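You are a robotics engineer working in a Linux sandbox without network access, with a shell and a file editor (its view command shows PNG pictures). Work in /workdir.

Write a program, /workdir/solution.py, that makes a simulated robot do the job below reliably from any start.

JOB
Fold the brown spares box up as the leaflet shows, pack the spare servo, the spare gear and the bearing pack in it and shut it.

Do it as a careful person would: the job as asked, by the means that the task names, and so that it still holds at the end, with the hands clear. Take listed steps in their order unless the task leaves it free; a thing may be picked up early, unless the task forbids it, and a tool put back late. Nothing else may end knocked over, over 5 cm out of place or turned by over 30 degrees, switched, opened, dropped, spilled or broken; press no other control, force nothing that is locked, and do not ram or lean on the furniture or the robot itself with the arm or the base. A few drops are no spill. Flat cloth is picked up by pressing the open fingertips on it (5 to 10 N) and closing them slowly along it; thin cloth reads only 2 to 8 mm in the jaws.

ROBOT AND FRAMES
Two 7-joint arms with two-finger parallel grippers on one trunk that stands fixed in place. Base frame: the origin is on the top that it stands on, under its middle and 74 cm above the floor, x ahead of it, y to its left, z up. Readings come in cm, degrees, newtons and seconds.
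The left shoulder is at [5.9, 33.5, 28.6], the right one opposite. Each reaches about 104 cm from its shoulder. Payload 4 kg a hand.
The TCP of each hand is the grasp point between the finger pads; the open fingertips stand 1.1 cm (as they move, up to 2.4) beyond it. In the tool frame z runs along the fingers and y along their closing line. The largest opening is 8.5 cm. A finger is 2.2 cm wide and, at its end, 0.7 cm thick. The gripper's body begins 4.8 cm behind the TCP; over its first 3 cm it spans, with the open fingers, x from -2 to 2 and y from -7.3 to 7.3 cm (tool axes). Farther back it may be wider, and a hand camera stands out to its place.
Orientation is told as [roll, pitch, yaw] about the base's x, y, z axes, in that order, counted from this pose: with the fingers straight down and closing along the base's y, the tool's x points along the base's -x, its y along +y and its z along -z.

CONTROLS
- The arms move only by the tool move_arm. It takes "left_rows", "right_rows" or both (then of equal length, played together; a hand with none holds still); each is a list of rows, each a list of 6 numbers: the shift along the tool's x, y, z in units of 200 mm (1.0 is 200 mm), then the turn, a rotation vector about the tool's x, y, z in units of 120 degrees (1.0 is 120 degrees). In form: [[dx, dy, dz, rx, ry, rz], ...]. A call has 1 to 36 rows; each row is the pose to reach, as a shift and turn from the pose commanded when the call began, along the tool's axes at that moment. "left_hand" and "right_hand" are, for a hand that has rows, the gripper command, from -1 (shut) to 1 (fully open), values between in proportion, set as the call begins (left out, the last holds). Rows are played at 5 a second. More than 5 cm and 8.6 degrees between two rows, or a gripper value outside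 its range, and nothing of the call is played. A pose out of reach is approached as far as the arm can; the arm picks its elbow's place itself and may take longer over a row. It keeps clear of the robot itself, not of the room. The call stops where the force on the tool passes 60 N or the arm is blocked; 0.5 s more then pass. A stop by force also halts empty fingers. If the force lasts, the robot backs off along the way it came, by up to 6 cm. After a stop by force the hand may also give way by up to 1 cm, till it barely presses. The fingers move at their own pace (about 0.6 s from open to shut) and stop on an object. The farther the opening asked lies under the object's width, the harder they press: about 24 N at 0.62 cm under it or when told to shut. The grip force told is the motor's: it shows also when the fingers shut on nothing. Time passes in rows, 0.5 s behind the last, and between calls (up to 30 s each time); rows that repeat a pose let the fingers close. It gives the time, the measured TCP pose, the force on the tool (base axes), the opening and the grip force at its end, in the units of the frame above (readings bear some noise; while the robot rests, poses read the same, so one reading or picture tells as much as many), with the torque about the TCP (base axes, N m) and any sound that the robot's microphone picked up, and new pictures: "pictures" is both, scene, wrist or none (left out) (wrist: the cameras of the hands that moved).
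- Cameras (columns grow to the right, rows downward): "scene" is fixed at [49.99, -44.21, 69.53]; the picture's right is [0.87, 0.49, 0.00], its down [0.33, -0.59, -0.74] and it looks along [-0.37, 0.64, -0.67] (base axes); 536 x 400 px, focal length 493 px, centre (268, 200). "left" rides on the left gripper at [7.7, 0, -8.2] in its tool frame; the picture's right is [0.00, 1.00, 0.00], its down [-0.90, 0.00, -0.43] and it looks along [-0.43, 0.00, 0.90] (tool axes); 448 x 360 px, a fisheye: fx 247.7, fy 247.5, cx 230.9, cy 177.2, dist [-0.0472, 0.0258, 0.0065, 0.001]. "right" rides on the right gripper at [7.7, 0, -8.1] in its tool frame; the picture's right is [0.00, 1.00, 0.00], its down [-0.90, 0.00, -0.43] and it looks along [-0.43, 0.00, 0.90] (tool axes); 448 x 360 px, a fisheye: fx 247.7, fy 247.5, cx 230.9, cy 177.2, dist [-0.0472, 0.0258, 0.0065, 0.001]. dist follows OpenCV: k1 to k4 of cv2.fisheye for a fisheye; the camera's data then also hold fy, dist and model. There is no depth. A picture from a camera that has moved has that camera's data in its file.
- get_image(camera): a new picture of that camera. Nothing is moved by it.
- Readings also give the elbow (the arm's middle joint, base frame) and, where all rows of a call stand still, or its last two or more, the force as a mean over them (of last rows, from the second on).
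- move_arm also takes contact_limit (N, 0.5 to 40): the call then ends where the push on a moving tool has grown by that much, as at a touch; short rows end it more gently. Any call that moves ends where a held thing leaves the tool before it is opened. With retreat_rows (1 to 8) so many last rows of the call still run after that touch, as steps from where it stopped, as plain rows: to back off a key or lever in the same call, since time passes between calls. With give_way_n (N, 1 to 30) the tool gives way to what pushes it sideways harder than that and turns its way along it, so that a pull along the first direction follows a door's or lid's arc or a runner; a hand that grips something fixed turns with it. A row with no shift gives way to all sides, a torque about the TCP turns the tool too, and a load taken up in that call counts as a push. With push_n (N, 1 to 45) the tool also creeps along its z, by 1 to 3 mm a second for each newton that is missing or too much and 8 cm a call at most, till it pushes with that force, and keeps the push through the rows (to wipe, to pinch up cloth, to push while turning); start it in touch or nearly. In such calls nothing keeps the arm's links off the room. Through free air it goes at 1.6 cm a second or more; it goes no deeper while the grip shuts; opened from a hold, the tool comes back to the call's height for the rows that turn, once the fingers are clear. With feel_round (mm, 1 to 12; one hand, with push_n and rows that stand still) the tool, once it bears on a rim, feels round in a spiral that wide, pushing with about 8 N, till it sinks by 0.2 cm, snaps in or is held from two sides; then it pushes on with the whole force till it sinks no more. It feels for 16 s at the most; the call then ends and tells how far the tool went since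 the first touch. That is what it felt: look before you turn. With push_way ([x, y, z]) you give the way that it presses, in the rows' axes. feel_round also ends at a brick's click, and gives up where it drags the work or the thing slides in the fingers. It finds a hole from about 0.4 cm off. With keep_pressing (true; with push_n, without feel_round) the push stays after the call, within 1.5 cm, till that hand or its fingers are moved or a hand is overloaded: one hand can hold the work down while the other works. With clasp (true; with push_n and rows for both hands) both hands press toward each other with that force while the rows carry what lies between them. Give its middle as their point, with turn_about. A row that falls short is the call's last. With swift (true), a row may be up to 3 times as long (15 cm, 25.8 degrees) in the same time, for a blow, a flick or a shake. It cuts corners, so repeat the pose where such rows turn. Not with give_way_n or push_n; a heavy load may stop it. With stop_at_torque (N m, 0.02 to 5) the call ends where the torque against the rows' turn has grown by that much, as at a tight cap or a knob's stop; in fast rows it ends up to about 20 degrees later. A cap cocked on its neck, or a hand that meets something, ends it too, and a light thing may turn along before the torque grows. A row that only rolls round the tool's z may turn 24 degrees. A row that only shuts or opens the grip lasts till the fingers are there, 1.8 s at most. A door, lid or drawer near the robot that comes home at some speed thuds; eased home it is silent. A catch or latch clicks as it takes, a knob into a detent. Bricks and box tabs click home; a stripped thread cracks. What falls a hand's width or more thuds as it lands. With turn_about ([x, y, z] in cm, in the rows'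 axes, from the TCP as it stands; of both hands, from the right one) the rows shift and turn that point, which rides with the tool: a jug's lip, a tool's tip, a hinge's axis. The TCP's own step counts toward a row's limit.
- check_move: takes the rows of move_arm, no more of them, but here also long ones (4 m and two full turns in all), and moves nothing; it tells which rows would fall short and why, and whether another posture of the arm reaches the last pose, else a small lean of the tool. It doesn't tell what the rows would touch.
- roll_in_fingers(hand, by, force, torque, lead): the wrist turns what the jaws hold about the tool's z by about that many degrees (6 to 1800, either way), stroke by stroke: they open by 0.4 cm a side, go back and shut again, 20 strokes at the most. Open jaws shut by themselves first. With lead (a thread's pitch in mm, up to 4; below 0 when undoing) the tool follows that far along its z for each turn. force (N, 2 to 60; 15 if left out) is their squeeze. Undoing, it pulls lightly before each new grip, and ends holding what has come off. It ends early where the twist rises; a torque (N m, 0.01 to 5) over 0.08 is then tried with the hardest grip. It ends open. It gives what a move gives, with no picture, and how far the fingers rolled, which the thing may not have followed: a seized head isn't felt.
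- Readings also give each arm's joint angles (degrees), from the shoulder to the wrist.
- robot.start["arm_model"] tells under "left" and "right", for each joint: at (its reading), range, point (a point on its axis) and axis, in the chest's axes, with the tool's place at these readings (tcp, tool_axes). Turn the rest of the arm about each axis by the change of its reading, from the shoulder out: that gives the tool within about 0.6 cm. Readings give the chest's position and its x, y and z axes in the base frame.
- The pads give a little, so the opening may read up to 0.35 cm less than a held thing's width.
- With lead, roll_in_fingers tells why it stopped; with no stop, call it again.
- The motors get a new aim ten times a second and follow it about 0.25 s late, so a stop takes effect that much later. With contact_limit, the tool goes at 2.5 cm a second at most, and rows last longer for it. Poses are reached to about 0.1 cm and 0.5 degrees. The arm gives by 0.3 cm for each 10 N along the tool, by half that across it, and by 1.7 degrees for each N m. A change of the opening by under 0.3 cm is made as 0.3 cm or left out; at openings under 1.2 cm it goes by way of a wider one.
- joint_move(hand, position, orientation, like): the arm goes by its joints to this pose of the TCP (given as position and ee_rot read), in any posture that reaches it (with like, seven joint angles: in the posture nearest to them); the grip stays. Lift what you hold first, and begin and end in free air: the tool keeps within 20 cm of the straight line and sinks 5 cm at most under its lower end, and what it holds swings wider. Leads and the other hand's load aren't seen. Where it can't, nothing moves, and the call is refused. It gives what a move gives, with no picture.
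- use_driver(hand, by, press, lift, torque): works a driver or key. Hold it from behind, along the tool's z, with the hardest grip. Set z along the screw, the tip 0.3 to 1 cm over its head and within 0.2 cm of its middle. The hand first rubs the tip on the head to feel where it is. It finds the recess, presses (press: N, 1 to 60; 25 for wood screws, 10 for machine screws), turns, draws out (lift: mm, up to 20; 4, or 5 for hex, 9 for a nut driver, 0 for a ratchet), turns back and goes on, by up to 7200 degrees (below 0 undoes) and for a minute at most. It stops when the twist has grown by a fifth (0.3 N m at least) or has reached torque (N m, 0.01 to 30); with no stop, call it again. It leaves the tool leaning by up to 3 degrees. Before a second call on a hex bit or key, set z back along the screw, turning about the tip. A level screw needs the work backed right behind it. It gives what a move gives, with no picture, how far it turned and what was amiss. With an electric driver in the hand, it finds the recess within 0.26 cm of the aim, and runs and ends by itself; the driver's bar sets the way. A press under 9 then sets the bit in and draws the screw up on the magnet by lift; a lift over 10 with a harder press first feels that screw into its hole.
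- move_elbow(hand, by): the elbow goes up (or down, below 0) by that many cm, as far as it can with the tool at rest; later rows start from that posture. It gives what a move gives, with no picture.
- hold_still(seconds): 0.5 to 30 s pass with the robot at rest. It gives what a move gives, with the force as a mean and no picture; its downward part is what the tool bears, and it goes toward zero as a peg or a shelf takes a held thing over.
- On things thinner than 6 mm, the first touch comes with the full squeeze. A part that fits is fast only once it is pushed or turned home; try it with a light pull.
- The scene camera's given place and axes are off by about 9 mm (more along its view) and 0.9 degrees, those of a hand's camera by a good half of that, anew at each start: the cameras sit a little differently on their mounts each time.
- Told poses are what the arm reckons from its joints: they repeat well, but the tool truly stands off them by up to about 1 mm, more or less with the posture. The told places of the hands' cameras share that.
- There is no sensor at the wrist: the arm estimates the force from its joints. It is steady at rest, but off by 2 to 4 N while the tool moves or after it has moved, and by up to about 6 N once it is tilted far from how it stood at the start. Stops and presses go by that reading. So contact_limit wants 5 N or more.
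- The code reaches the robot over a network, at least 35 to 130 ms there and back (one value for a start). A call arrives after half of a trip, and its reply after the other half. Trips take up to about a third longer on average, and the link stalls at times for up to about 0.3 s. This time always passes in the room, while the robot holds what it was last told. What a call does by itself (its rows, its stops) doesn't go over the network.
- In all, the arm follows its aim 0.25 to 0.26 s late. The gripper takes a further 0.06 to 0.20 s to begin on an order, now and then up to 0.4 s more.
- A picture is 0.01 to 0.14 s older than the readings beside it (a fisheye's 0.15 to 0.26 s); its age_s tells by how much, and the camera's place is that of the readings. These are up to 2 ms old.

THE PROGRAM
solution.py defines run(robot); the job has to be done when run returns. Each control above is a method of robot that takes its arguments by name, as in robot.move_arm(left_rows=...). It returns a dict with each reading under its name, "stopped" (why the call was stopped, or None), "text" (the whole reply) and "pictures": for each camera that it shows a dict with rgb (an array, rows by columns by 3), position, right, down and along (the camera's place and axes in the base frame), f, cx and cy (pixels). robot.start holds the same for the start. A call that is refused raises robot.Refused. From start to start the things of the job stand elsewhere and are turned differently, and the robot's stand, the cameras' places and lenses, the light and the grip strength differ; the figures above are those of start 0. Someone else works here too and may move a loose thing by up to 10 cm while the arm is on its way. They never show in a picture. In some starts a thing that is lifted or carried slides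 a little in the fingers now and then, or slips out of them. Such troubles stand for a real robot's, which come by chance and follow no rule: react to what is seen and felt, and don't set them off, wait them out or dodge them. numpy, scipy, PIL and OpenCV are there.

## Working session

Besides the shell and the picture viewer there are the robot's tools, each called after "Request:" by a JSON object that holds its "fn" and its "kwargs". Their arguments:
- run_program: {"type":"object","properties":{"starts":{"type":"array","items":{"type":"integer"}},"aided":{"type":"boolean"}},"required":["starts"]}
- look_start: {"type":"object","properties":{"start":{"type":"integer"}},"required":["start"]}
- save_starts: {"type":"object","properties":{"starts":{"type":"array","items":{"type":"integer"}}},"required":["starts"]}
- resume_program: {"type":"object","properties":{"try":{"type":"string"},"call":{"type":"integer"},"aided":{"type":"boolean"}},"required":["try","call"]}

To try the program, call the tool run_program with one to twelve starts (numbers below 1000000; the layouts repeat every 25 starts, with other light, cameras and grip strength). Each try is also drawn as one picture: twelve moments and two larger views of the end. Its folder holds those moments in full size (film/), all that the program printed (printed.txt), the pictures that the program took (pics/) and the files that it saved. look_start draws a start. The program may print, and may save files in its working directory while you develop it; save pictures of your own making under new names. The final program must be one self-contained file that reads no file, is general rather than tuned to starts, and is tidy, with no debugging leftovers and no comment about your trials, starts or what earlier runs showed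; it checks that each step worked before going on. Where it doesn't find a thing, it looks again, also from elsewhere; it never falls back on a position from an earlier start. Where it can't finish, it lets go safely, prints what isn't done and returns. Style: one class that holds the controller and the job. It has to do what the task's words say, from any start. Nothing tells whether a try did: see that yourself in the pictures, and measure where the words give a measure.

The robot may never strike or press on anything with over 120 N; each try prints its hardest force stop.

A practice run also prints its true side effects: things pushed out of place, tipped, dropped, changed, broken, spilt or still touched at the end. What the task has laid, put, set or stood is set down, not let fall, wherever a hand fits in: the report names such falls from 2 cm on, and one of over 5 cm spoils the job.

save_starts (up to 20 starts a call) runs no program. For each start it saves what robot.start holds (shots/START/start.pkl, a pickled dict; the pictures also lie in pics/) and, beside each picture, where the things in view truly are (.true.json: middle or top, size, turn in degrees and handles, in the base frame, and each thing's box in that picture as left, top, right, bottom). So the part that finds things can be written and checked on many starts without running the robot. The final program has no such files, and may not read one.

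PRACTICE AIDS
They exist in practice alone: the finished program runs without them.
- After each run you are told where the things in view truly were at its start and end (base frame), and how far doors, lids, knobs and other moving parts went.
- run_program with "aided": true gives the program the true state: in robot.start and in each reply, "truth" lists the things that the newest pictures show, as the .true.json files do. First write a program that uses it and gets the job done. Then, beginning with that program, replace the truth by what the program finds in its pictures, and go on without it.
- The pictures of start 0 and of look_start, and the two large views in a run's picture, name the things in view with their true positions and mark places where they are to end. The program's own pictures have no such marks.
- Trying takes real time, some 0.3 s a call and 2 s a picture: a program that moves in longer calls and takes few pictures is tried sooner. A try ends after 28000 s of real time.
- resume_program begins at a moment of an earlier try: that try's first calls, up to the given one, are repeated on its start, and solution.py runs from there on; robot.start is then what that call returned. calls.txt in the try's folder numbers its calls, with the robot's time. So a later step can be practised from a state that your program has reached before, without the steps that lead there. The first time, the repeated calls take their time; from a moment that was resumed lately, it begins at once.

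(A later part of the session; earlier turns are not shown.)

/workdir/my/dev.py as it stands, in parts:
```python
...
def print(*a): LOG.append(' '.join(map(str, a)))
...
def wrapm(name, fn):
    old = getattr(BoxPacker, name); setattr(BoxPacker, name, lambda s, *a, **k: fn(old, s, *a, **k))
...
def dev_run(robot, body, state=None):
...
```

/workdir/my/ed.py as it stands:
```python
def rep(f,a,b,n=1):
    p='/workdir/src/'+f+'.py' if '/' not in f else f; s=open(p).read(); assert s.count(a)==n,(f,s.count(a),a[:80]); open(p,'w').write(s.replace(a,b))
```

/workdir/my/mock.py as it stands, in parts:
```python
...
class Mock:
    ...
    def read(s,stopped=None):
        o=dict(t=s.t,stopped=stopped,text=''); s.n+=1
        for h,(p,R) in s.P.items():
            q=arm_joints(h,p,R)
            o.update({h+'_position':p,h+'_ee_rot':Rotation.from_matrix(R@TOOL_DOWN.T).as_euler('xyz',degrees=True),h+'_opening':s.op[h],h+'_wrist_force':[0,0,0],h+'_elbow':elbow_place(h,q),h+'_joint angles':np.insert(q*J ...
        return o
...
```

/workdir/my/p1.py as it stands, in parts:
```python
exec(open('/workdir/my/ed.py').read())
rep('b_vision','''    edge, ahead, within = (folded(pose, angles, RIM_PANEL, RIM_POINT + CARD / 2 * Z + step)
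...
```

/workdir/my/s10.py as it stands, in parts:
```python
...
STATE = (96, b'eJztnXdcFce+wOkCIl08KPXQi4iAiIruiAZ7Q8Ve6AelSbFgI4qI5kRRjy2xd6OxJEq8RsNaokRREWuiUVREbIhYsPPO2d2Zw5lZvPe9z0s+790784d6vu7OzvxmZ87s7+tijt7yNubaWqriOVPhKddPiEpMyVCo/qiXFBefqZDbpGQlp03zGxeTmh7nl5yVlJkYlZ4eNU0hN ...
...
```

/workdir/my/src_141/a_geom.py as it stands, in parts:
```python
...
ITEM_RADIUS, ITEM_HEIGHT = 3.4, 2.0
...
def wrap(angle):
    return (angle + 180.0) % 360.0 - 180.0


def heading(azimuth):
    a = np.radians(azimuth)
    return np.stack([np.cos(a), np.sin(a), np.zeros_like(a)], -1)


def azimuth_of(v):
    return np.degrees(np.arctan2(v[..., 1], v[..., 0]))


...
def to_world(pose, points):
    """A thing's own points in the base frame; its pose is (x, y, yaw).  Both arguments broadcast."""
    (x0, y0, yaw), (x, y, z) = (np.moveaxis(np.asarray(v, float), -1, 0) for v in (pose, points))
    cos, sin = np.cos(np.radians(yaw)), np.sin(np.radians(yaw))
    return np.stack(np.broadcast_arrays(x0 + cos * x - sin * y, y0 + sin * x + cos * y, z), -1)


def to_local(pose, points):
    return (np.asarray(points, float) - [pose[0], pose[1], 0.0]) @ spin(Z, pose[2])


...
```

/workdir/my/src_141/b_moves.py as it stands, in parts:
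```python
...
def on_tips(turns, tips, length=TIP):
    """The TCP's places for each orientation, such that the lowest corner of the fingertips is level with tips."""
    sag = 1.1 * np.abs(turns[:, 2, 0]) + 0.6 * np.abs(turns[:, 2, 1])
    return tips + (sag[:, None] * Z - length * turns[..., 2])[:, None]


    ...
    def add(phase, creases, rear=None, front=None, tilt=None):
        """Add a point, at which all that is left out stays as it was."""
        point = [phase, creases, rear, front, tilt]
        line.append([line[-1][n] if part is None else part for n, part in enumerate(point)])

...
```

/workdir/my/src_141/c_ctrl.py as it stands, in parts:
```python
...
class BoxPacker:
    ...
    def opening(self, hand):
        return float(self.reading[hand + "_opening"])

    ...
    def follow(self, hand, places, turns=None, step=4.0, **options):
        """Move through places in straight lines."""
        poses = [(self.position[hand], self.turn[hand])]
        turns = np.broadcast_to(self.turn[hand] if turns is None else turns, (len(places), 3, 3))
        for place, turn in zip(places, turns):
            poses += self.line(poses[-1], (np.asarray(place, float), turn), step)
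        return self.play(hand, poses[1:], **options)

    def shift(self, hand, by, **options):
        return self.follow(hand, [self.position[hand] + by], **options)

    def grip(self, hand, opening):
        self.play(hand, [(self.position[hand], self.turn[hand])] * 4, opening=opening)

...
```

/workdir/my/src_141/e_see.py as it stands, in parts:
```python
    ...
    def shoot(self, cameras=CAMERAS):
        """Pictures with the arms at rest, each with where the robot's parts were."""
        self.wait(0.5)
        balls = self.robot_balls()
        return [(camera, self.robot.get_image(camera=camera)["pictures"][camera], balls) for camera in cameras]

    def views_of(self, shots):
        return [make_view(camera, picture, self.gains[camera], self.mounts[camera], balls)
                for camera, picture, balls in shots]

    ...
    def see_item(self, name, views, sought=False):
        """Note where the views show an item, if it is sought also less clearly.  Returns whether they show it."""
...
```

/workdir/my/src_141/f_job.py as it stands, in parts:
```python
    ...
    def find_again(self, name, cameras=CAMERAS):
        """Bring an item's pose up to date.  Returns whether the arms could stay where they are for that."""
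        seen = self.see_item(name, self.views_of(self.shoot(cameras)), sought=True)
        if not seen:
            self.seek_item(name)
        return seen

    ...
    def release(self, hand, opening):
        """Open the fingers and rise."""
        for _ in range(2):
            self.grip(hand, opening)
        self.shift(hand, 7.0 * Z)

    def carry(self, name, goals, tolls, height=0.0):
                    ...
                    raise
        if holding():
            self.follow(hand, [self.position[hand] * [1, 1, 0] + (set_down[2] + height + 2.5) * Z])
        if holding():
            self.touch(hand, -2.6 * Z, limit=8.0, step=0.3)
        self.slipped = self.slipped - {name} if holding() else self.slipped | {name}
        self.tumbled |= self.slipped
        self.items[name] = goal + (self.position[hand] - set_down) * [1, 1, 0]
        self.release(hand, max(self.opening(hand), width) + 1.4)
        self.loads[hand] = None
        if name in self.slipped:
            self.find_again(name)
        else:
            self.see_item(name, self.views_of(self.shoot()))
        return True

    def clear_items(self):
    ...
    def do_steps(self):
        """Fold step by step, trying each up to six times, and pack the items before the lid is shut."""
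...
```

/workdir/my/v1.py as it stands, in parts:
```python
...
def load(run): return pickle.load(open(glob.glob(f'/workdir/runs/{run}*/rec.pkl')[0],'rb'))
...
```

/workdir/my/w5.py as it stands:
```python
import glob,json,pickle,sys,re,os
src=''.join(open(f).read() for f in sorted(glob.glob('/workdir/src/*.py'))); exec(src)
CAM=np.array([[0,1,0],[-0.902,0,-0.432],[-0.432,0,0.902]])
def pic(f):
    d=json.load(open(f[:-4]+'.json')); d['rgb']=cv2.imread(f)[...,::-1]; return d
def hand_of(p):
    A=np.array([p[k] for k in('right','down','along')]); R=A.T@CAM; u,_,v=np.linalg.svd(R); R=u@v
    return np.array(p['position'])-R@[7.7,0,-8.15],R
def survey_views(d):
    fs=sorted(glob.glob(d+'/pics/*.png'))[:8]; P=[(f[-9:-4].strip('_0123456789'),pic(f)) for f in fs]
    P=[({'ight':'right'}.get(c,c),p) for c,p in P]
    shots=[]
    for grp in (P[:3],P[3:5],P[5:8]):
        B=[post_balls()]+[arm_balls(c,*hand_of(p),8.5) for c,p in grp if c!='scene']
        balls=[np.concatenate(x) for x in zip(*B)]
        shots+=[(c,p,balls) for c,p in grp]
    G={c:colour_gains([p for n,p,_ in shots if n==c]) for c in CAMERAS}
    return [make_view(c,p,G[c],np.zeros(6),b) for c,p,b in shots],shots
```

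```bash
cd /workdir && cat > /tmp/it.py <<'E'
import sys,pickle
exec(open('/workdir/my/w5.py').read())
np.set_printoptions(suppress=True, precision=1, linewidth=200)
for d in sys.argv[1:]:
    R=pickle.load(open(f'runs/{d}/rec.pkl','rb'))
    print(d)
    for r in R:
        p,A=r['truth']
        if p is None: continue
        its=r['items']
        loc={n.split()[-1]:(to_local(p,np.array(t['centre'],float)).round(1).tolist(), round(float(wrap(np.array([0,0,t['yaw']-p[2]]))[2])), t['tilt']) for n,t in its.items() if t}
        if all(abs(v[0][0])<10 and abs(v[0][1])<8 for v in loc.values()):
            print(r['n'],r['step'],p,{k:round(A[k]) for k in ('back wall','lid','lid flap','left lid wing','right lid wing') if k in A},loc)
E
python /tmp/it.py 141_start10005 141_start10020 | cut -c1-330; grep -n "FREE_FLOOR\|def floor_room" -A0 src/*.py; sed -n '/def floor_room/,/^$/p' src/*.py; sed -n '/^ITEMS/,/^}/p' src/*.py; sed -n '/^OUTCOME/,/^ENOUGH/p' src/*.py
```

```text
141_start10005
833 None [ 38.2  27.3 120. ] {'back wall': 37, 'lid': 0, 'right lid wing': 95} {'servo': ([-4.3, -2.1, 2.8], -60, 90), 'gear': ([-0.1, 3.2, 1.3], 132, 0), 'pack': ([4.7, -1.8, 1.4], -29, 0)}
847 None [ 38.2  27.3 120. ] {'back wall': 37, 'lid': 0, 'lid flap': 55, 'left lid wing': 94, 'right lid wing': 95} {'servo': ([-4.3, -2.1, 2.8], -60, 90), 'gear': ([-0.1, 3.2, 1.3], 132, 0), 'pack': ([4.7, -1.8, 1.4], -29, 0)}
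870 lid [ 40.3  28.6 121. ] {'back wall': 51, 'lid': 43, 'lid flap': 57, 'left lid wing': 94, 'right lid wing': 95} {'servo': ([-4.4, -2.0, 2.8], -60, 90), 'gear': ([-0.2, 3.2, 1.3], 131, 0), 'pack': ([4.7, -1.7, 1.4], -29, 0)}
883 lid [ 40.3  28.6 121. ] {'back wall': 51, 'lid': 43, 'lid flap': 57, 'left lid wing': 94, 'right lid wing': 95} {'servo': ([-4.4, -2.0, 2.8], -60, 90), 'gear': ([-0.2, 3.2, 1.3], 131, 0), 'pack': ([4.7, -1.7, 1.4], -29, 0)}
889 None [ 40.3  28.6 121. ] {'back wall': 51, 'lid': 43, 'lid flap': 57, 'left lid wing': 94, 'right lid wing': 95} {'servo': ([-4.4, -2.0, 2.8], -60, 90), 'gear': ([-0.2, 3.2, 1.3], 131, 0), 'pack': ([4.7, -1.7, 1.4], -29, 0)}
900 None [ 38.2  27.5 121. ] {'back wall': 50, 'lid': 43, 'lid flap': 57, 'left lid wing': 94, 'right lid wing': 95} {'servo': ([-4.4, -2.0, 2.8], -61, 90), 'gear': ([-0.2, 3.2, 1.3], 131, 0), 'pack': ([4.7, -1.8, 1.4], -30, 0)}
908 None [ 38.2  27.5 121. ] {'back wall': 50, 'lid': 43, 'lid flap': 57, 'left lid wing': 94, 'right lid wing': 95} {'servo': ([-4.4, -2.0, 2.8], -61, 90), 'gear': ([-0.2, 3.2, 1.3], 131, 0), 'pack': ([4.7, -1.8, 1.4], -30, 0)}
919 None [  35.3   27.6 -179. ] {'back wall': 50, 'lid': 43, 'lid flap': 57, 'left lid wing': 94, 'right lid wing': 95} {'servo': ([-4.3, -1.9, 2.8], -61, 90), 'gear': ([-0.1, 3.3, 1.3], 131, 0), 'pack': ([4.7, -1.7, 1.4], -30, 0)}
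931 None [  35.3   27.6 -179. ] {'back wall': 50, 'lid': 43, 'lid flap': 57, 'left lid wing': 94, 'right lid wing': 95} {'servo': ([-4.3, -1.9, 2.8], -61, 90), 'gear': ([-0.1, 3.3, 1.3], 131, 0), 'pack': ([4.7, -1.7, 1.4], -30, 0)}
953 lid [  35.3   27.9 -179. ] {'back wall': 87, 'lid': 88, 'lid flap': 90, 'left lid wing': 92, 'right lid wing': 94} {'servo': ([-4.3, -1.9, 2.8], -63, 89), 'gear': ([-0.1, 3.3, 1.3], 131, 0), 'pack': ([4.7, -1.7, 1.4], -30, 0)}
971 lid [  35.3   27.9 -179. ] {'back wall': 87, 'lid': 88, 'lid flap': 90, 'left lid wing': 92, 'right lid wing': 94} {'servo': ([-4.3, -1.9, 2.8], -63, 89), 'gear': ([-0.1, 3.3, 1.3], 131, 0), 'pack': ([4.7, -1.7, 1.4], -30, 0)}
982 None [  35.3   27.9 -179. ] {'back wall': 87, 'lid': 88, 'lid flap': 90, 'left lid wing': 92, 'right lid wing': 94} {'servo': ([-4.3, -1.9, 2.8], -63, 89), 'gear': ([-0.1, 3.3, 1.3], 131, 0), 'pack': ([4.7, -1.7, 1.4], -30, 0)}
1003 lid [  35.2   28.1 -179. ] {'back wall': 87, 'lid': 88, 'lid flap': 90, 'right lid wing': 94} {'servo': ([-4.4, -1.7, 2.8], -63, 89), 'gear': ([-0.2, 3.5, 1.3], 131, 0), 'pack': ([4.6, -1.5, 1.4], -30, 0)}
1021 lid [  35.2   28.1 -179. ] {'back wall': 87, 'lid': 88, 'lid flap': 90, 'left lid wing': 92, 'right lid wing': 94} {'servo': ([-4.4, -1.7, 2.8], -63, 89), 'gear': ([-0.2, 3.5, 1.3], 131, 0), 'pack': ([4.6, -1.5, 1.4], -30, 0)}
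1035 None [  35.2   28.1 -179. ] {'back wall': 87, 'lid': 88, 'lid flap': 90, 'left lid wing': 92, 'right lid wing': 94} {'servo': ([-4.4, -1.7, 2.8], -63, 89), 'gear': ([-0.2, 3.5, 1.3], 131, 0), 'pack': ([4.6, -1.5, 1.4], -30, 0)}
1056 lid [  35.3   28.2 -179. ] {'back wall': 87, 'lid': 88, 'lid flap': 90, 'left lid wing': 92, 'right lid wing': 94} {'servo': ([-4.3, -1.6, 2.8], -63, 89), 'gear': ([-0.1, 3.6, 1.3], 131, 0), 'pack': ([4.7, -1.4, 1.4], -30, 0)}
1075 lid [  35.3   28.2 -179. ] {'back wall': 87, 'lid': 88, 'lid flap': 90, 'left lid wing': 92, 'right lid wing': 94} {'servo': ([-4.3, -1.6, 2.8], -63, 89), 'gear': ([-0.1, 3.6, 1.3], 131, 0), 'pack': ([4.7, -1.4, 1.4], -30, 0)}
1089 None [  35.3   28.2 -179. ] {'back wall': 87, 'lid': 88, 'lid flap': 90, 'left lid wing': 92, 'right lid wing': 94} {'servo': ([-4.3, -1.6, 2.8], -63, 89), 'gear': ([-0.1, 3.6, 1.3], 131, 0), 'pack': ([4.7, -1.4, 1.4], -30, 0)}
1110 lid [  35.3   28.3 -180. ] {'back wall': 87, 'lid': 88, 'lid flap': 90, 'left lid wing': 92, 'right lid wing': 94} {'servo': ([-4.3, -1.6, 2.8], -62, 89), 'gear': ([-0.2, 3.7, 1.3], 132, 0), 'pack': ([4.7, -1.2, 1.4], -29, 0)}
1128 lid [  35.3   28.3 -180. ] {'back wall': 87, 'lid': 88, 'lid flap': 90, 'left lid wing': 92, 'right lid wing': 94} {'servo': ([-4.3, -1.6, 2.8], -62, 89), 'gear': ([-0.2, 3.7, 1.3], 132, 0), 'pack': ([4.7, -1.2, 1.4], -29, 0)}
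1139 None [  35.3   28.3 -180. ] {'back wall': 87, 'lid': 88, 'lid flap': 90, 'left lid wing': 92, 'right lid wing': 94} {'servo': ([-4.3, -1.6, 2.8], -62, 89), 'gear': ([-0.2, 3.7, 1.3], 132, 0), 'pack': ([4.7, -1.2, 1.4], -29, 0)}
1160 lid [  35.3   28.3 -180. ] {'back wall': 87, 'lid': 88, 'lid flap': 90, 'right lid wing': 94} {'servo': ([-4.3, -1.6, 2.8], -62, 89), 'gear': ([-0.2, 3.7, 1.3], 132, 0), 'pack': ([4.7, -1.2, 1.4], -29, 0)}
1177 lid [  35.3   28.3 -180. ] {'back wall': 87, 'lid': 88, 'lid flap': 90, 'left lid wing': 92, 'right lid wing': 94} {'servo': ([-4.3, -1.6, 2.8], -62, 89), 'gear': ([-0.2, 3.7, 1.3], 132, 0), 'pack': ([4.7, -1.2, 1.4], -29, 0)}
141_start10020
827 None [ 33.2  32.8 176. ] {'back wall': 35, 'lid': 0, 'right lid wing': 94} {'servo': ([-4.4, -1.7, 1.3], -151, 0), 'gear': ([0.2, 3.1, 1.3], -53, 0), 'pack': ([4.8, -1.4, 1.4], 151, 0)}
840 None [ 33.2  32.8 176. ] {'back wall': 35, 'lid': 0, 'lid flap': 55, 'left lid wing': 96, 'right lid wing': 94} {'servo': ([-4.4, -1.7, 1.3], -151, 0), 'gear': ([0.2, 3.1, 1.3], -53, 0), 'pack': ([4.8, -1.4, 1.4], 151, 0)}
862 lid [ 33.2  33.3 176. ] {'back wall': 86, 'lid': 79, 'lid flap': 89, 'left lid wing': 95, 'right lid wing': 94} {'servo': ([-4.4, -1.6, 1.3], -151, 0), 'gear': ([0.2, 3.2, 1.3], -53, 0), 'pack': ([4.8, -1.3, 1.4], 151, 0)}
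881 lid [ 33.2  33.3 176. ] {'back wall': 86, 'lid': 79, 'lid flap': 89, 'left lid wing': 95, 'right lid wing': 94} {'servo': ([-4.4, -1.6, 1.3], -151, 0), 'gear': ([0.2, 3.2, 1.3], -53, 0), 'pack': ([4.8, -1.3, 1.4], 151, 0)}
893 None [ 33.2  33.3 176. ] {'back wall': 86, 'lid': 79, 'lid flap': 89, 'left lid wing': 95, 'right lid wing': 94} {'servo': ([-4.4, -1.6, 1.3], -151, 0), 'gear': ([0.2, 3.2, 1.3], -53, 0), 'pack': ([4.8, -1.3, 1.4], 151, 0)}
915 lid [ 33.2  33.4 176. ] {'back wall': 86, 'lid': 79, 'lid flap': 89, 'left lid wing': 95, 'right lid wing': 94} {'servo': ([-4.4, -1.5, 1.3], -151, 0), 'gear': ([0.2, 3.3, 1.3], -53, 0), 'pack': ([4.8, -1.2, 1.4], 151, 0)}
933 lid [ 33.2  33.4 176. ] {'back wall': 86, 'lid': 79, 'lid flap': 89, 'left lid wing': 95, 'right lid wing': 94} {'servo': ([-4.4, -1.5, 1.3], -151, 0), 'gear': ([0.2, 3.3, 1.3], -53, 0), 'pack': ([4.8, -1.2, 1.4], 151, 0)}
948 None [ 33.2  33.4 176. ] {'back wall': 86, 'lid': 79, 'lid flap': 89, 'left lid wing': 95, 'right lid wing': 94} {'servo': ([-4.4, -1.5, 1.3], -151, 0), 'gear': ([0.2, 3.3, 1.3], -53, 0), 'pack': ([4.8, -1.2, 1.4], 151, 0)}
971 lid [ 33.2  33.4 176. ] {'back wall': 88, 'lid': 95, 'lid flap': 84, 'left lid wing': 94, 'right lid wing': 94} {'servo': ([-4.4, -1.5, 1.3], -151, 0), 'gear': ([0.2, 3.3, 1.3], -53, 0), 'pack': ([4.8, -1.2, 1.4], 151, 0)}
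src/a_geom.py:60:FREE_FLOOR = np.array([[-8.6, -6.0], [8.6, -6.0], [8.6, 7.2], [-8.6, 7.2]])     # clear of the lid's wings and flap
--
src/d_plan.py:176:    def floor_room(self, name, poses):
--
src/d_plan.py:179:        return inside(FREE_FLOOR, to_local(self.pose, corners)).min(-1)
    def floor_room(self, name, poses):
        """By how much an item at each of these poses would lie within the free part of the box's floor."""
        corners = to_world(np.reshape(poses, (-1, 1, 3)), item_corners(name, plain=name == "spare servo"))
        return inside(FREE_FLOOR, to_local(self.pose, corners)).min(-1)

ITEMS = {"spare servo": SimpleNamespace(patch=(3.6, 2.2, [2.0]), grips={90: 3.7}, slot=(-4.7, -1.5)),
         "spare gear": SimpleNamespace(patch=(5.0, 5.0, [0.0, 1.2]), grips=dict.fromkeys(range(0, 180, 30), 5.0),
                                       slot=(0.0, 3.2)),
         "bearing pack": SimpleNamespace(patch=(5.6, 4.0, [0.0, 2.1]), grips={90: 4.0, 0: 5.6}, slot=(4.7, -1.5))}
SERVO_OUTLINE = [(2.0, -1.85), (2.7, 0.8), (2.7, 1.05), (2.0, 1.85)]      # its right half, with the mounting tab
DARK_LEVELS = np.geomspace(70.0, 480.0, 13)     # the brightnesses at which a servo's bare side is looked for
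ITEM_RADIUS, ITEM_HEIGHT = 3.4, 2.0
TOP_LEAD = 2.5                              # how far along its way the drawing of an item is first checked
JAW_ROOM = 2.5                              # how much wider than an item the jaws come down on it

# -------------------------------------------------------------------------------------- the box
CARD = 0.3
FREE_FLOOR = np.array([[-8.6, -6.0], [8.6, -6.0], [8.6, 7.2], [-8.6, 7.2]])     # clear of the lid's wings and flap
BRACE = np.array([0.0, 0.31, -0.951])       # the way to press on the front wall's top


def _mirrored(outline):
    return outline + [(-x, y) for x, y in outline[::-1]]


def _panels():
    """The flat blank: name -> (parent, a point of the crease, outward direction, outline).

    The floor's angle is that by which the whole box is tipped back over the floor's rear edge.
    """
    panels = {
        "floor": (None, (0, 7.65), -Y, _mirrored([(9.65, -7.65), (9.65, 7.65)])),
        "front wall": ("floor", (0, -7.65), -Y, _mirrored([(9.8, -12.46), (9.8, -7.65)])),
        "wall top": ("front wall", (0, -12.46), -Y, _mirrored([(9.8, -13.09), (9.8, -12.46)])),
        "inner wall": ("wall top", (0, -13.09), -Y, _mirrored([(9.1, -17.7), (9.45, -13.09)])),
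        "back wall": ("floor", (0, 7.65), Y, _mirrored([(9.8, 7.65), (9.8, 12.47)])),
        "lid": ("back wall", (0, 12.47), Y, _mirrored([(9.35, 12.47), (9.35, 26.79)])),
        "lid flap": ("lid", (0, 26.79), Y, _mirrored([(8.8, 26.79), (7.65, 30.7)])),
    }
    for side, s in (("right", 1), ("left", -1)):
        for name, parent, crease, outward, outline in (
                ("side", "floor", (9.65, 0), s * X, [(9.65, -7.33), (14.45, -7.33), (14.45, 7.33), (9.65, 7.33)]),
                ("front ear", side + " side", (12, -7.33), -Y,
                 [(10, -13.3), (13.3, -13.3), (14.3, -11.4), (14.3, -7.33), (10, -7.33)]),
                ("back ear", side + " side", (12, 7.33), Y,
                 [(10, 7.33), (14.3, 7.33), (14.3, 10.8), (13.4, 12.85), (10, 12.85)]),
                ("lid wing", "lid", (9.2, 20), s * X,
                 [(9.2, 13.0), (10.8, 13.4), (12.1, 14.4), (12.95, 15.7), (13.25, 17.3), (13.25, 24.5), (9.2, 26.0)])):
            panels[f"{side} {name}"] = (parent, (s * crease[0], crease[1]), outward,
                                        [(s * x, y) for x, y in outline[::s]])
    return panels


PANELS = _panels()

# The steps of the folding, each named after its crease; those of one stage go in any order.
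STAGES = [["right side", "left side"], ["right front ear", "left front ear", "right back ear", "left back ear"],
          ["inner wall"], ["front wall"], ["wall top"], ["lid flap"], ["back wall"],
          ["right lid wing", "left lid wing"], ["lid"]]
# The angles to which the card springs back after each step.
OUTCOME = {**{name: {name: 85.0} for name in STAGES[0]}, **{name: {name: 93.0} for name in STAGES[1]},
           "inner wall": {"inner wall": 68.0}, "front wall": {"front wall": 50.0, "inner wall": 35.0},
           "wall top": dict.fromkeys(["front wall", "wall top", "inner wall", *STAGES[0], *STAGES[1][:2]], 90.0),
           "right lid wing": {"right lid wing": 93.0}, "left lid wing": {"left lid wing": 93.0},
           "lid flap": {"lid flap": 46.0}, "back wall": {"back wall": 39.0, "lid": 0.0, "lid flap": 52.0},
           "lid": dict.fromkeys(["back wall", "lid", "lid flap", *STAGES[1][2:]], 90.0)}
# Those of an inner wall that has been rolled over, but whose tabs have not caught.
UNLATCHED = {"front wall": 52.0, "wall top": 39.0, "inner wall": 72.0}
# Those of the box when its raised lid has been laid flat again, which tips it back.
TIPPED = {"floor": 37.0, "back wall": 37.0, "lid": 0.0}
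# A step has worked if these creases stay at these angles or more.
ENOUGH = {**{name: {name: 74.0} for name in STAGES[0]}, **{name: {name: 82.0} for name in STAGES[1]},
          "inner wall": {"inner wall": 52.0}, "front wall": {"front wall": 35.0, "inner wall": 10.0},
          "wall top": {"front wall": 78.0, "right side": 70.0, "left side": 70.0},
          "right lid wing": {"right lid wing": 80.0}, "left lid wing": {"left lid wing": 80.0},
          "lid flap": {"lid flap": 28.0}, "back wall": {"back wall": 24.0, "lid": -10.0},
          "lid": {"back wall": 80.0, "lid": 82.0}}
# The steps whose outcome the cameras hardly see from where the hands stand after them.
HARD_TO_SEE = ("back wall", "right lid wing", "left lid wing")
# Where along the blank these steps need the table under it.
SUPPORT = {"inner wall": -15.0, "right lid wing": 25.0, "left lid wing": 25.0, "lid flap": 25.0, "back wall": 22.0}
FAIR_COST = 8.0                             # a step that costs less is worth doing without moving the box
EDGE_GAP = 1.3                              # how far from a panel's edge the fingers come down
# Panels that are lifted by their edge: where on the crease, their width, and how far they are overbent.
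CREASES = {"right side": ((9.65, 0.0), 4.8, 141.0), "left side": ((-9.65, 0.0), 4.8, 141.0),
           "inner wall": ((0.0, -13.09), 4.61, 130.0), "lid flap": ((0.0, 26.79), 3.91, 100.0),
           "right lid wing": ((9.2, 21.0), 4.05, 159.0), "left lid wing": ((-9.2, 21.0), 4.05, 159.0)}


# ------------------------------------------------------------------------------------- geometry
def unit(v):
    v = np.asarray(v, float)
    return v / np.maximum(np.linalg.norm(v, axis=-1, keepdims=True), 1e-12)


def wrap(angle):
    return (angle + 180.0) % 360.0 - 180.0


def heading(azimuth):
    a = np.radians(azimuth)
    return np.stack([np.cos(a), np.sin(a), np.zeros_like(a)], -1)


def azimuth_of(v):
    return np.degrees(np.arctan2(v[..., 1], v[..., 0]))


def dot(a, b):
    return np.einsum("...i,...i", a, b)


def spin(axis, angle):
    """Rotation matrices about unit axes; both arguments broadcast."""
    vector = np.asarray(axis, float) * np.radians(np.asarray(angle, float))[..., None]
    return Rotation.from_rotvec(vector.reshape(-1, 3)).as_matrix().reshape(vector.shape[:-1] + (3, 3))


def tool_turn(camera, tilt=0.0, lean=0.0):
    """Fingers down, the camera toward one azimuth, the wrist leaning by tilt toward another."""
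    return spin(heading(np.asarray(lean) + 90.0), tilt) @ spin(Z, np.asarray(camera) + 180.0) @ TOOL_DOWN


def to_world(pose, points):
    """A thing's own points in the base frame; its pose is (x, y, yaw).  Both arguments broadcast."""
    (x0, y0, yaw), (x, y, z) = (np.moveaxis(np.asarray(v, float), -1, 0) for v in (pose, points))
< truncated lines 166-2083 >
...e, index)), stroke.openings[0])
                 for arm, stroke, index in ((OTHER[hand], step.hold, k), (hand, step.work, i))]
        if self.arm_gap(*moves[0]) < 2.0:
            moves.reverse()
        try:
            self.go(*moves[0])
            self.travel(*moves[1])
        except Unfinished:
            for arm in HANDS:
                self.park(arm)
            return False
        return True

    def engage(self):
        """Get the box and both hands ready for the next step.  Returns the working hand and both variants."""
        for _ in range(4):
            choice = self.reach_station()
            if self.bring_hands(*choice):
                before, stayed = self.pose, self.look()
                if not self.has_moved(before, self.pose) and (stayed or self.bring_hands(*choice)):
                    return choice
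        raise Unfinished("the hands could not be brought to the box")

    def overbend(self, hand, seconds):
        """Make up for the arm's give at the end of a swing, and stay there while the crease sets."""
        goal = self.position[hand]
        for _ in range(2):
            lag = goal - self.measured(hand)[0]
            if np.linalg.norm(lag) > 0.12 and np.linalg.norm(self.force(hand)) < 20.0:
                self.shift(hand, lag * min(1.0, 0.7 / np.linalg.norm(lag)))
        self.wait(seconds)

    def feel_edge(self, hand, place, outward, force):
        """Slide the fingers along the table until they bear on a flat panel's edge.  Returns whether they do."""
        self.follow(hand, [place - 0.15 * Z], step=0.25)
        rest, way = self.force(hand) @ outward, EDGE_GAP - 0.3
        while (place - self.measured(hand)[0]) @ outward < EDGE_GAP + 1.5:
            if self.shift(hand, -way * outward, step=0.2):
                break
            missing = force - (self.force(hand) @ outward - rest)
            if missing < 1.0:
                return True
            way = np.clip(0.035 * missing, 0.12, 0.4)
        return False

    def swing_panel(self, name, hand, places, attempt):
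        """Crease a panel or an ear, then let it spring back under the fingers.  Returns whether all felt right."""
        swing = np.array([state[name] for state in self.steps[name].work.states])
        outward = spin(Z, self.pose[2]) @ PANELS[name][2]
        if self.follow(hand, [places[1] + 0.8 * Z * (name in CREASES)], contact_limit=12.0):
            return False
        flat = name in CREASES and self.angles.get(name, 0.0) < 12.0
        felt = flat and self.feel_edge(hand, places[1], outward, 14.0 + 2.0 * min(attempt, 3))
        if felt:
            places = places + ((self.measured(hand)[0] - places[1]) @ outward + EDGE_GAP) * outward
            places += np.outer(np.interp(swing, [20, 70], [1.0, 0.0]), self.position[hand] - places[2])
            stopped = self.follow(hand, places[3:12], step=0.2) or self.follow(hand, places[12:])
        else:
            stopped = self.follow(hand, places[1:])
        if stopped and np.linalg.norm(self.position[hand] - places[-1]) > 2.0:
            return False
        self.overbend(hand, {"inner wall": 3.0, "lid flap": 0.5}.get(name, 15.0))
        self.follow(hand, places[swing > 0.4 * swing[-1]][::-2])
        self.shift(hand, (1.5 * outward if name in CREASES else 0.0) + 0.5 * Z)
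        return felt or not flat

    def raise_front_wall(self, hand, places):
        """Swing the front wall up by the inner wall.  Returns whether the fingers had hold of that."""
        if self.follow(hand, places[1:2], contact_limit=12.0):
            return False
        self.grip(hand, 0.0)
        pinched = self.opening(hand) > 0.12
        if pinched:
            self.follow(hand, places[2:])
            self.wait(5.0)
            self.follow(hand, places[-1:-8:-1])
        for _ in range(2):
            self.grip(hand, 4.0)
        return pinched

    def rub_down(self, hand, lean):
        """Keep the fingers flat against the inner wall and draw it down, by friction and by the step above the pads."""
        frame = spin(Z, self.pose[2])
        for _ in range(36):
            _, squeeze, press = self.force(hand) @ frame
            position, turn = self.measured(hand)
            _, y, z = to_local(self.pose, position + TIP * turn[:, 2])
            if press > (38.0 if self.clicked else 42.0) or z < 0.9 or y < -7.6:
                return
            skew = np.clip(0.7 * (np.degrees(-turn[:, 2] @ frame[:, 1]) - lean), -1.0, 1.0)
            step = [0.0, np.clip(0.04 * (squeeze - 21.0), -0.3, 0.1), -0.28 * (squeeze > 17.0 or press > 8.0)]
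            if self.shift(hand, frame @ step, turns=spin(frame @ X, skew) @ self.turn[hand], step=0.11):
                return

    def roll_over(self, hand, places):
        """Push the front wall up and take the fingers down inside it.  Returns whether they got there.

        The inner wall may land on the ears' tips; it slides off as the fingers go on toward the front.
        """
        if self.follow(hand, places[:2]) or self.follow(hand, places[2:6], step=0.5, contact_limit=20.0):
            return False
        for x, y, z in places[6:]:
            lowest = self.position[hand][2] - (48.0 - self.force(hand)[2]) / 28.0
            self.follow(hand, [(x, y, max(z, lowest))], step=0.15)
        self.angles["inner wall"] = max(self.angles["inner wall"], 55.0)
        return self.measured(hand)[0][2] < places[-1, 2] + 1.5

    def level_ridge(self, hand, place):
        """Press down the strip that joins the front wall to the latched inner wall, so that it lies level."""
        self.follow(hand, [np.append(spot[:2], 6.5 + TIP) for spot in (self.position[hand], place)])
        if self.touch(hand, -2.0 * Z):
            self.push(hand, 44.0, -Z, np.zeros((24, 3)))
        self.let_go(hand, rise=1.0)

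    def latch_inner_wall(self, hand):
        """Roll the inner wall over the ears and rub it down.  Returns whether its tabs clicked home."""
        frame, turn = spin(Z, self.pose[2]), self.turn[hand]
        places = to_world(self.pose, on_tips((frame.T @ turn)[None], roll_path(self.angles)[0])[0])
        self.clicked = False
        if self.roll_over(hand, places):
            self.angles.update(UNLATCHED)
            for lean in (0.0, 1.0, -0.7):
                self.rub_down(hand, lean)
                if self.clicked:
                    break
                self.shift(hand, (places[-1] - self.position[hand]) * Z, step=0.2)
            at_wall = self.measured(hand)[0]
            self.follow(hand, [at_wall + 0.3 * Z], step=0.3)
            self.follow(hand, [self.position[hand] + frame @ [0.0, 1.5, 0.3]], turn, step=0.5)
            if self.clicked:
                self.level_ridge(hand, at_wall - frame @ Y)
        return self.clicked

    def raise_back_wall(self, hand, places):
        """Swing the back wall up with the lid.  Returns whether the hand went all the way."""
        stopped = self.follow(hand, places[1:3], step=1.0) or self.follow(hand, places[3:])
        if not stopped:
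            self.wait(15.0)
            self.follow(hand, places[:12:-1])
        self.shift(hand, spin(Z, self.pose[2]) @ [0.0, 3.0, 3.0])
        return not stopped

    def shut_lid(self, rear, paths, attempt):
        """Shut the lid with both hands.  Returns whether its flap went in and it went down."""
        front, phases, frame = OTHER[rear], self.steps["lid"].work.phases, spin(Z, self.pose[2])

        def part(hand, phase, step, **options):
            places, turns = paths[hand]
            return self.follow(hand, places[phases == phase] + drift, turns[phases == phase], step=step, **options)

        drift = self.take_hold(front, paths[front][0][1], frame @ BRACE, 35.0)
        if drift is None:
            self.let_go(front, -frame @ BRACE)
            return False
        self.pose = self.pose + drift
        part(rear, "push", 2.0)
        self.let_go(front, -frame @ BRACE, 0.2)
        part(front, "unbrace", 2.0)
        part(front, "reach", 4.0)
        part(front, "take", 0.5)
        part(rear, "stop", 3.0)
        tucked = not part(front, "tuck", 0.3, contact_limit=18.0)
        part(front, "leave", 0.15)
        part(front, "over", 2.0)
        shut = tucked and not part(front, "press", 0.2, contact_limit=38.0 if attempt else 20.0)
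        if shut:
            self.wait(15.0)
        self.shift(front, 3.0 * Z, step=0.3)
        self.shift(rear, frame @ [0.0, 2.0, 0.0], step=0.3)
        self.shift(front, 7.0 * Z)
        self.shift(rear, 10.0 * Z)
        return shut

    def fold_held(self, name, hand, paths, attempt):
        """Fold with one hand while the other holds the box down.  Returns whether the stroke went through."""
        for arm, (places, turns) in paths.items():
            self.follow(arm, places[:1], turns[:1])
        holder, spots = OTHER[hand], paths[OTHER[hand]][0]
        way_down = spots[spots[:, 2] > spots[-1, 2] + 2.0]
        self.follow(holder, way_down, step=1.0)
        drift = self.take_hold(holder, spots[-1], -Z, 45.0 if name == "wall top" else 38.0)
        through = False
        if drift is not None:
            self.pose, places = self.pose + drift, paths[hand][0] + drift
            if name == "front wall":
                through = self.raise_front_wall(hand, places)
            elif name == "wall top":
                through = self.latch_inner_wall(hand)
            elif name == "back wall":
                through = self.raise_back_wall(hand, places)
            else:
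                through = self.swing_panel(name, hand, places, attempt)
            height = max(self.position[hand][2] + 4.0, places[0, 2], 9.5)
            self.follow(hand, [np.append(place[:2], height) for place in (self.position[hand], places[0])])
        self.let_go(holder, rise=0.5)
        self.follow(holder, [*way_down[::-1], way_down[0] + 2.0 * Z], step=1.0)
        return through

    def fold_next(self, attempt):
        """Try the next step of the plan once.  Returns its name and whether it worked."""
        hand, i, k = self.engage()
        name = self.plan[0].name
        step = self.steps[name]
        paths = {hand: self.placed(self.pose, step.work, i), OTHER[hand]: self.placed(self.pose, step.hold, k)}
        step.work.cost[i] += 1.5                # another try had better go about it differently
        step.hold.cost[k] += 1.0
        if name == "lid":                       # a lid that is just ajar is felt better than it is seen
            through = self.shut_lid(hand, paths, attempt)
            return name, self.check_step(name, through) and through
        through = self.fold_held(name, hand, paths, attempt)
        if "wing" in name:                      # the box has been tipped back, and may have stayed so
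            self.angles.update(TIPPED)
        return name, self.check_step(name, through)

    def check_step(self, name, through):
        """See whether a step has worked; look again closely unless its stroke went through and it clearly has."""
        def enough():
            return all(self.angles[crease] >= least for crease, least in ENOUGH[name].items())

        before, shots = self.angles, self.shoot()
        self.look(name, through, shots)
        if name in HARD_TO_SEE or not (through and enough()):
            likely, shots = through or enough(), shots[:len(HANDS)] + self.close_shots(name)
            self.angles = before
            self.look(name, likely, shots)
        # The card springs back more evenly than the cameras read it; only the front wall steers the next stroke.
        if enough() and name != "front wall":
            self.angles.update(OUTCOME[name])
        return enough()

    # ---------------------------------------------------------------------------------- the job
    def do_job(self):
        """Look round, plan, and work through the plan."""
        self.survey()
        self.make_plan()
        self.reach_station()
        self.study_blank()
        self.do_steps()

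    def do_steps(self):
        """Fold step by step, trying each up to six times, and pack the items before the lid is shut."""
        attempt = 0
        while self.plan:
            if self.plan[0].name == "lid":
                self.reach_station()
                for name in ITEMS:
                    if name not in self.packed:
                        self.pack(name)
            name, worked = self.fold_next(attempt)
            attempt = 0 if worked else attempt + 1
            if worked:
                self.done.append(self.plan.pop(0).name)
            elif attempt == 6:
                raise Unfinished(f"the {name} did not stay folded")
        for hand in HANDS:
            self.park(hand)

    def withdraw(self):
        """Set down what is carried, let go of the card, and lift the hands off."""
        for hand in HANDS:
            self.resync(hand)
            if self.loads[hand]:
                self.touch(hand, (1.5 - self.position[hand][2]) * Z, limit=8.0, step=0.5)
            if self.loads[hand] or 0.12 < self.opening(hand) < 0.8:
                self.grip(hand, min(self.opening(hand) + 1.5, 8.5))
        for hand in sorted(HANDS, key=lambda hand: -self.position[hand][2]):
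            self.shift(hand, max(18.0 - self.position[hand][2], 0.0) * Z, contact_limit=15.0)

    def run(self):
        try:
            self.do_job()
        except Exception as trouble:            # whatever stops the job, the hands must let go safely
            unfolded = [f"fold the {name}" for stage in remaining(STAGES, self.done) for name in stage]
            unpacked = [f"pack the {name}" for name in ITEMS if name not in self.packed]
            print(f"Stopped: {trouble}.  Not done: {', '.join(unfolded + unpacked) or 'clear the hands'}.")
            self.withdraw()
        else:
            print("The box is folded, packed and shut.")


def run(robot):
    BoxPacker(robot).run()
OUTCOME = {**{name: {name: 85.0} for name in STAGES[0]}, **{name: {name: 93.0} for name in STAGES[1]},
           "inner wall": {"inner wall": 68.0}, "front wall": {"front wall": 50.0, "inner wall": 35.0},
           "wall top": dict.fromkeys(["front wall", "wall top", "inner wall", *STAGES[0], *STAGES[1][:2]], 90.0),
           "right lid wing": {"right lid wing": 93.0}, "left lid wing": {"left lid wing": 93.0},
           "lid flap": {"lid flap": 46.0}, "back wall": {"back wall": 39.0, "lid": 0.0, "lid flap": 52.0},
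           "lid": dict.fromkeys(["back wall", "lid", "lid flap", *STAGES[1][2:]], 90.0)}
# Those of an inner wall that has been rolled over, but whose tabs have not caught.
UNLATCHED = {"front wall": 52.0, "wall top": 39.0, "inner wall": 72.0}
# Those of the box when its raised lid has been laid flat again, which tips it back.
TIPPED = {"floor": 37.0, "back wall": 37.0, "lid": 0.0}
# A step has worked if these creases stay at these angles or more.
ENOUGH = {**{name: {name: 74.0} for name in STAGES[0]}, **{name: {name: 82.0} for name in STAGES[1]},
```

```bash
cd /workdir && python - <<'E'
exec(open('/workdir/my/ed.py').read())
rep('f_job','''        self.release(hand, max(self.opening(hand), width) + 1.4)
        self.loads[hand] = None
        if name in self.slipped:
            self.find_again(name)
        else:
            self.see_item(name, self.views_of(self.shoot()))
        return True
''','''        held = self.opening(hand)
        self.release(hand, max(held, width) + 1.4)
        self.loads[hand] = None
        if name in self.slipped:
            self.find_again(name)
        elif name in self.tumbled and height:
            self.lay_down(name, hand, azimuth_of(end_turn[:, 1]) + 90.0 * (held > ITEM_HEIGHT + 0.8))
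        else:
            self.see_item(name, self.views_of(self.shoot()))
        return True

    def lay_down(self, name, hand, azimuth):
        """Pass the shut fingers over a packed item, to or from an azimuth.

        One that stands on end, too tall for the lid, is tipped over by that and has to be set down anew.
        """
        before, way = self.items[name] * [1, 1, 0], heading(azimuth)
        way *= np.sign(way @ (to_world(self.pose, 3.0 * Y) - before))
        tips = before + np.array([[-3.4, 8.0], [-3.4, 4.0], [1.5, 4.0]]) @ [way, Z]
        self.grip(hand, 0.0)
        self.follow(hand, on_tips(self.turn[hand][None], tips)[0], contact_limit=10.0)
        self.shift(hand, 5.0 * Z)
        self.find_again(name)
        if np.linalg.norm((self.items[name] - before)[:2]) > 2.0:
            self.slipped.add(name)
''')
E
cat > my/jt.py <<'E'
def body(s):
    s.tumbled = {'spare servo'}; s.do_steps()
def _lay(old, s, name, hand, az):
    a = s.items[name].copy(); old(s, name, hand, az); t = s.robot.T.get(name)
    print('  lay', s.robot.n, name, a, round(az), '->', s.items[name], s.slipped, t and (t['centre'], t['tilt']))
wrapm('lay_down', _lay)
def run(robot): dev_run(robot, body, STATE)
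E
sh my/mk.sh jt 141_start10005 751; cat src/e_see.py | sed -n '/def see_item/,/def seek_item/p'
```

```text
    def see_item(self, name, views, sought=False):
        """Note where the views show an item, if it is sought also less clearly.  Returns whether they show it."""
        found, old = list(sightings(views, name, self.table)), self.items.get(name)
        if sought and not found and name == "spare servo" and name in self.tumbled:
            found = list(sightings(views, name, self.table, loosely=True, plain=True))
        if sought and not found:
            found = list(sightings(views, name, self.table, loosely=True))
            if old is not None and name not in self.tumbled:    # too vague to tell anything but a move
                found = [(pose, doubt) for pose, doubt in found if np.linalg.norm(pose[:2] - old[:2]) > 4.0]
        if not found:
            return False
        near = [(pose, doubt) for pose, doubt in found if old is not None and np.linalg.norm(pose[:2] - old[:2]) < 12.0]
        pose, doubt = min(near or found, key=lambda sighting: sighting[1])
        if old is None or sought or doubt < 0.25 or np.linalg.norm(pose[:2] - old[:2]) > 1.0 + 3.0 * doubt:
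            yaw = 0.0 if old is None else old[2]
            pose[2] = 0.0 if name == "spare gear" else yaw + wrap(2 * (pose[2] - yaw)) / 2
            self.items[name] = pose
        return True

    def seek_item(self, name):
```

Request:
{"fn": "resume_program", "kwargs": {"try": "141_start10005", "call": 751, "aided": true}}

```text
start 10005: the program ran to its end; ended at 1633 s after 179 calls; force stops 0; side effects: none; picture: runs/142_start10005/film.png
truly, at the start (base frame, cm): brown spares box middle [20.2, -8.5, 0.2], turned 166.0 degrees; spare servo middle [33.0, 15.0, 1.0], turned -37.0 degrees; brown spares box inside top [20.1, -8.6, 0.3], turned 166.0 degrees; spare gear middle [11.2, 24.6, 1.0], turned 98.0 degrees; bearing pack middle [23.4, -55.9, 1.1], turned 122.0 degrees; brown spares box left front ear middle [34.3, -1.4, 0.2], turned to -0.0 degrees (shut 90.0, open 0.0); box leaflet middle [50.0, -18.7, 13.3], turned -93.0 degrees; brown spares box left side middle [31.9, -11.4, 0.2], turned to 0.0 degrees (shut 90.0, open 0.0); brown spares box inner wall middle [23.9, 6.6, 0.2], turned to 0.0 degrees (shut 90.0, open 0.0); brown spares box wall top middle [23.2, 4.0, 0.2], turned to -0.0 degrees (shut 90.0, open 0.0); brown spares box front wall middle [22.6, 1.3, 0.2], turned to -0.0 degrees (shut 90.0, open 0.0); brown spares box left lid wing middle [26.1, -30.5, 0.2], turned to 0.0 degrees (shut 90.0, open 0.0); brown spares box left back ear middle [29.4, -21.1, 0.2], turned to 0.0 degrees (shut 90.0, open 0.0); brown spares box right front ear middle [10.9, 4.4, 0.2], turned to -0.0 degrees (shut 90.0, open 0.0); brown spares box back wall middle [17.7, -18.3, 0.2], turned to -0.0 degrees (shut 90.0, open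 0.0); brown spares box lid flap middle [13.2, -36.4, 0.2], turned to 0.0 degrees (shut 90.0, open 0.0)
truly, at the end (base frame, cm): brown spares box inside top [38.6, 27.5, 0.3], turned 120.0 degrees; box leaflet middle [50.0, -18.7, 13.3], turned -93.0 degrees
truly, parts that move: brown spares box left front ear turns from 90 (shut) to 0 (open) degrees: -0 at the start, -12.8 to 157.9 on the way, 89.6 at the end; brown spares box left side turns from 90 (shut) to 0 (open) degrees: 0 at the start, 0 to 140.7 on the way, 89.6 at the end; brown spares box inner wall turns from 90 (shut) to 0 (open) degrees: 0 at the start, -1.2 to 125.6 on the way, 92.1 at the end; brown spares box wall top turns from 90 (shut) to 0 (open) degrees: -0 at the start, -0 to 90.7 on the way, 87.1 at the end; brown spares box front wall turns from 90 (shut) to 0 (open) degrees: -0 at the start, -0.7 to 91.5 on the way, 89.4 at the end; brown spares box left lid wing turns from 90 (shut) to 0 (open) degrees: 0 at the start, 0 to 157.5 on the way, 93.6 at the end; brown spares box left back ear turns from 90 (shut) to 0 (open) degrees: 0 at the start, -12.8 to 159 on the way, 89.4 at the end; brown spares box right front ear turns from 90 (shut) to 0 (open) degrees: -0 at the start, -5.5 to 154.6 on the way, 89.6 at the end
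FINISHED
```

```bash
cd /workdir && cut -c1-220 runs/142_start10005/log.txt; python /tmp/it.py 142_start10005 | cut -c1-300 | tail -2; ls runs/142_start10005/pics | grep png | tr '\n' ' '
```

```text
== 751 pack spare servo
  posture 2 left 18 bend 37.9 True 1.6s 2
  lay 24 spare servo [ 41.9  24.  240.2] -30 -> [ 39.2  26.5 162.5] {'spare servo'} ([39.4, 26.9, 1.3], 0)
  carry 24 spare servo [ 54.  10. 300.] -> [ 39.2  26.5 162.5] True ([39.4, 26.9, 1.3], 0)
  posture 31 left 28 bend 35.0 True 2.1s 1
    39 STOP stopped in row 1 (left hand): the held thing left the tool; the commanded pose is now the measured one
  carry 50 spare servo [ 39.  26. 162.] -> [ 40.4  25.7 169. ] True ([40.5, 26.0, 1.3], 0)
  lay 76 spare servo [ 42.   23.9 150.2] -30 -> [ 41.9  23.7 147.6] set() ([42.1, 23.9, 1.3], 0)
  carry 76 spare servo [ 40.  26. 169.] -> [ 41.9  23.7 147.6] True ([42.1, 23.9, 1.3], 0)
== 831 pack spare gear
  carry 106 spare gear [ 26. -46.   0.] -> [35.9 25.3  0. ] True ([35.6, 25.6, 1.3], 0)
== 861 pack bearing pack
  carry 135 bearing pack [ 24. -56. -61.] -> [ 37.4  32.6 271.3] True ([37.3, 32.3, 1.4], 0)
== 890 lid t=1528
  posture 145 right 23 bend 42.2 True 1.7s 3
  look 150 [ 38.2  27.2 120. ] err [0.43, 0.23, 0.23]  {}
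  by right x 0.0 1.0 -0.3 z -0.0 -0.3 -1.0 hold 1.1 -4.8 6.9 z -0.5 0.4 -0.8
  hold [0.02, 0.16] [-0.3 -4.2 34.5] 
  NOTE close ['left', 'right', 'scene']
  look 173 [ 38.8  27.5 120. ] err [0.06, 0.12, 0.68]  {'bw': (88, 88), 'lid': (89, 95)}
FINISHED
t=1633 calls=179 real=132
150 None [ 38.2  27.2 120. ] {'back wall': 37, 'lid': 0, 'lid flap': 55, 'left lid wing': 94, 'right lid wing': 95} {'servo': ([-4.8, -1.7, 1.3], -152, 0), 'gear': ([-0.1, 3.1, 1.3], 131, 0), 'pack': ([4.9, -1.8, 1.4], -29, 0)}
173 lid [ 38.8  27.5 120. ] {'back wall': 88, 'lid': 95, 'lid flap': 85, 'left lid wing': 94, 'right lid wing': 94} {'servo': ([-4.8, -1.6, 1.3], -152, 0), 'gear': ([-0.0, 3.1, 1.3], 131, 0), 'pack': ([4.9, -1.7, 1.4], -29, 0)}
804_scene.png 809_left.png 826_left.png 827_right.png 828_scene.png 830_left.png 831_right.png 832_scene.png 838_left.png 852_left.png 853_right.png 854_scene.png 856_left.png 857_right.png 858_scene.png 862_left.png 878_left.png 879_right.png 880_scene.png 882_left.png 883_right.png 884_scene.png 893_right.png 908_left.png 909_right.png 910_scene.png 912_left.png 913_right.png 914_scene.png 920_right.png 937_left.png 938_right.png 939_scene.png 941_left.png 942_right.png 943_scene.png 952_left.png 953_right.png 954_scene.png 975_left.png 976_right.png 977_scene.png 
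```

```bash
cd /workdir && rm -rf my/src_143 && cp -r src my/src_143 && cat src/*.py > solution.py && cp solution.py my/solution_143.py && awk 'length>120' solution.py | wc -l && python -m py_compile solution.py && python -m pyflakes solution.py 2>&1 | head; timeout 300 python my/mock.py 5 2>&1 | tail -2 | cut -c1-200; cmp solution.py my/solution_143.py && echo same
```

```text
0
python3.13: No module named pyflakes
5 ok t=1165 calls=532 cpu=47 parks=17 tows=5 cal=7  | ls:2 rs:4 lbe:5 lfe:2 | rfe:3 rbe:6 iw:1 fw:2 wt:1 | lf:4 bw:2 rlw:3 | llw:5 l:7 servo[33. 15.]->l[54. 38.] gear[11. 25.]->r[ 26. -46.] servo[54. 
same
```

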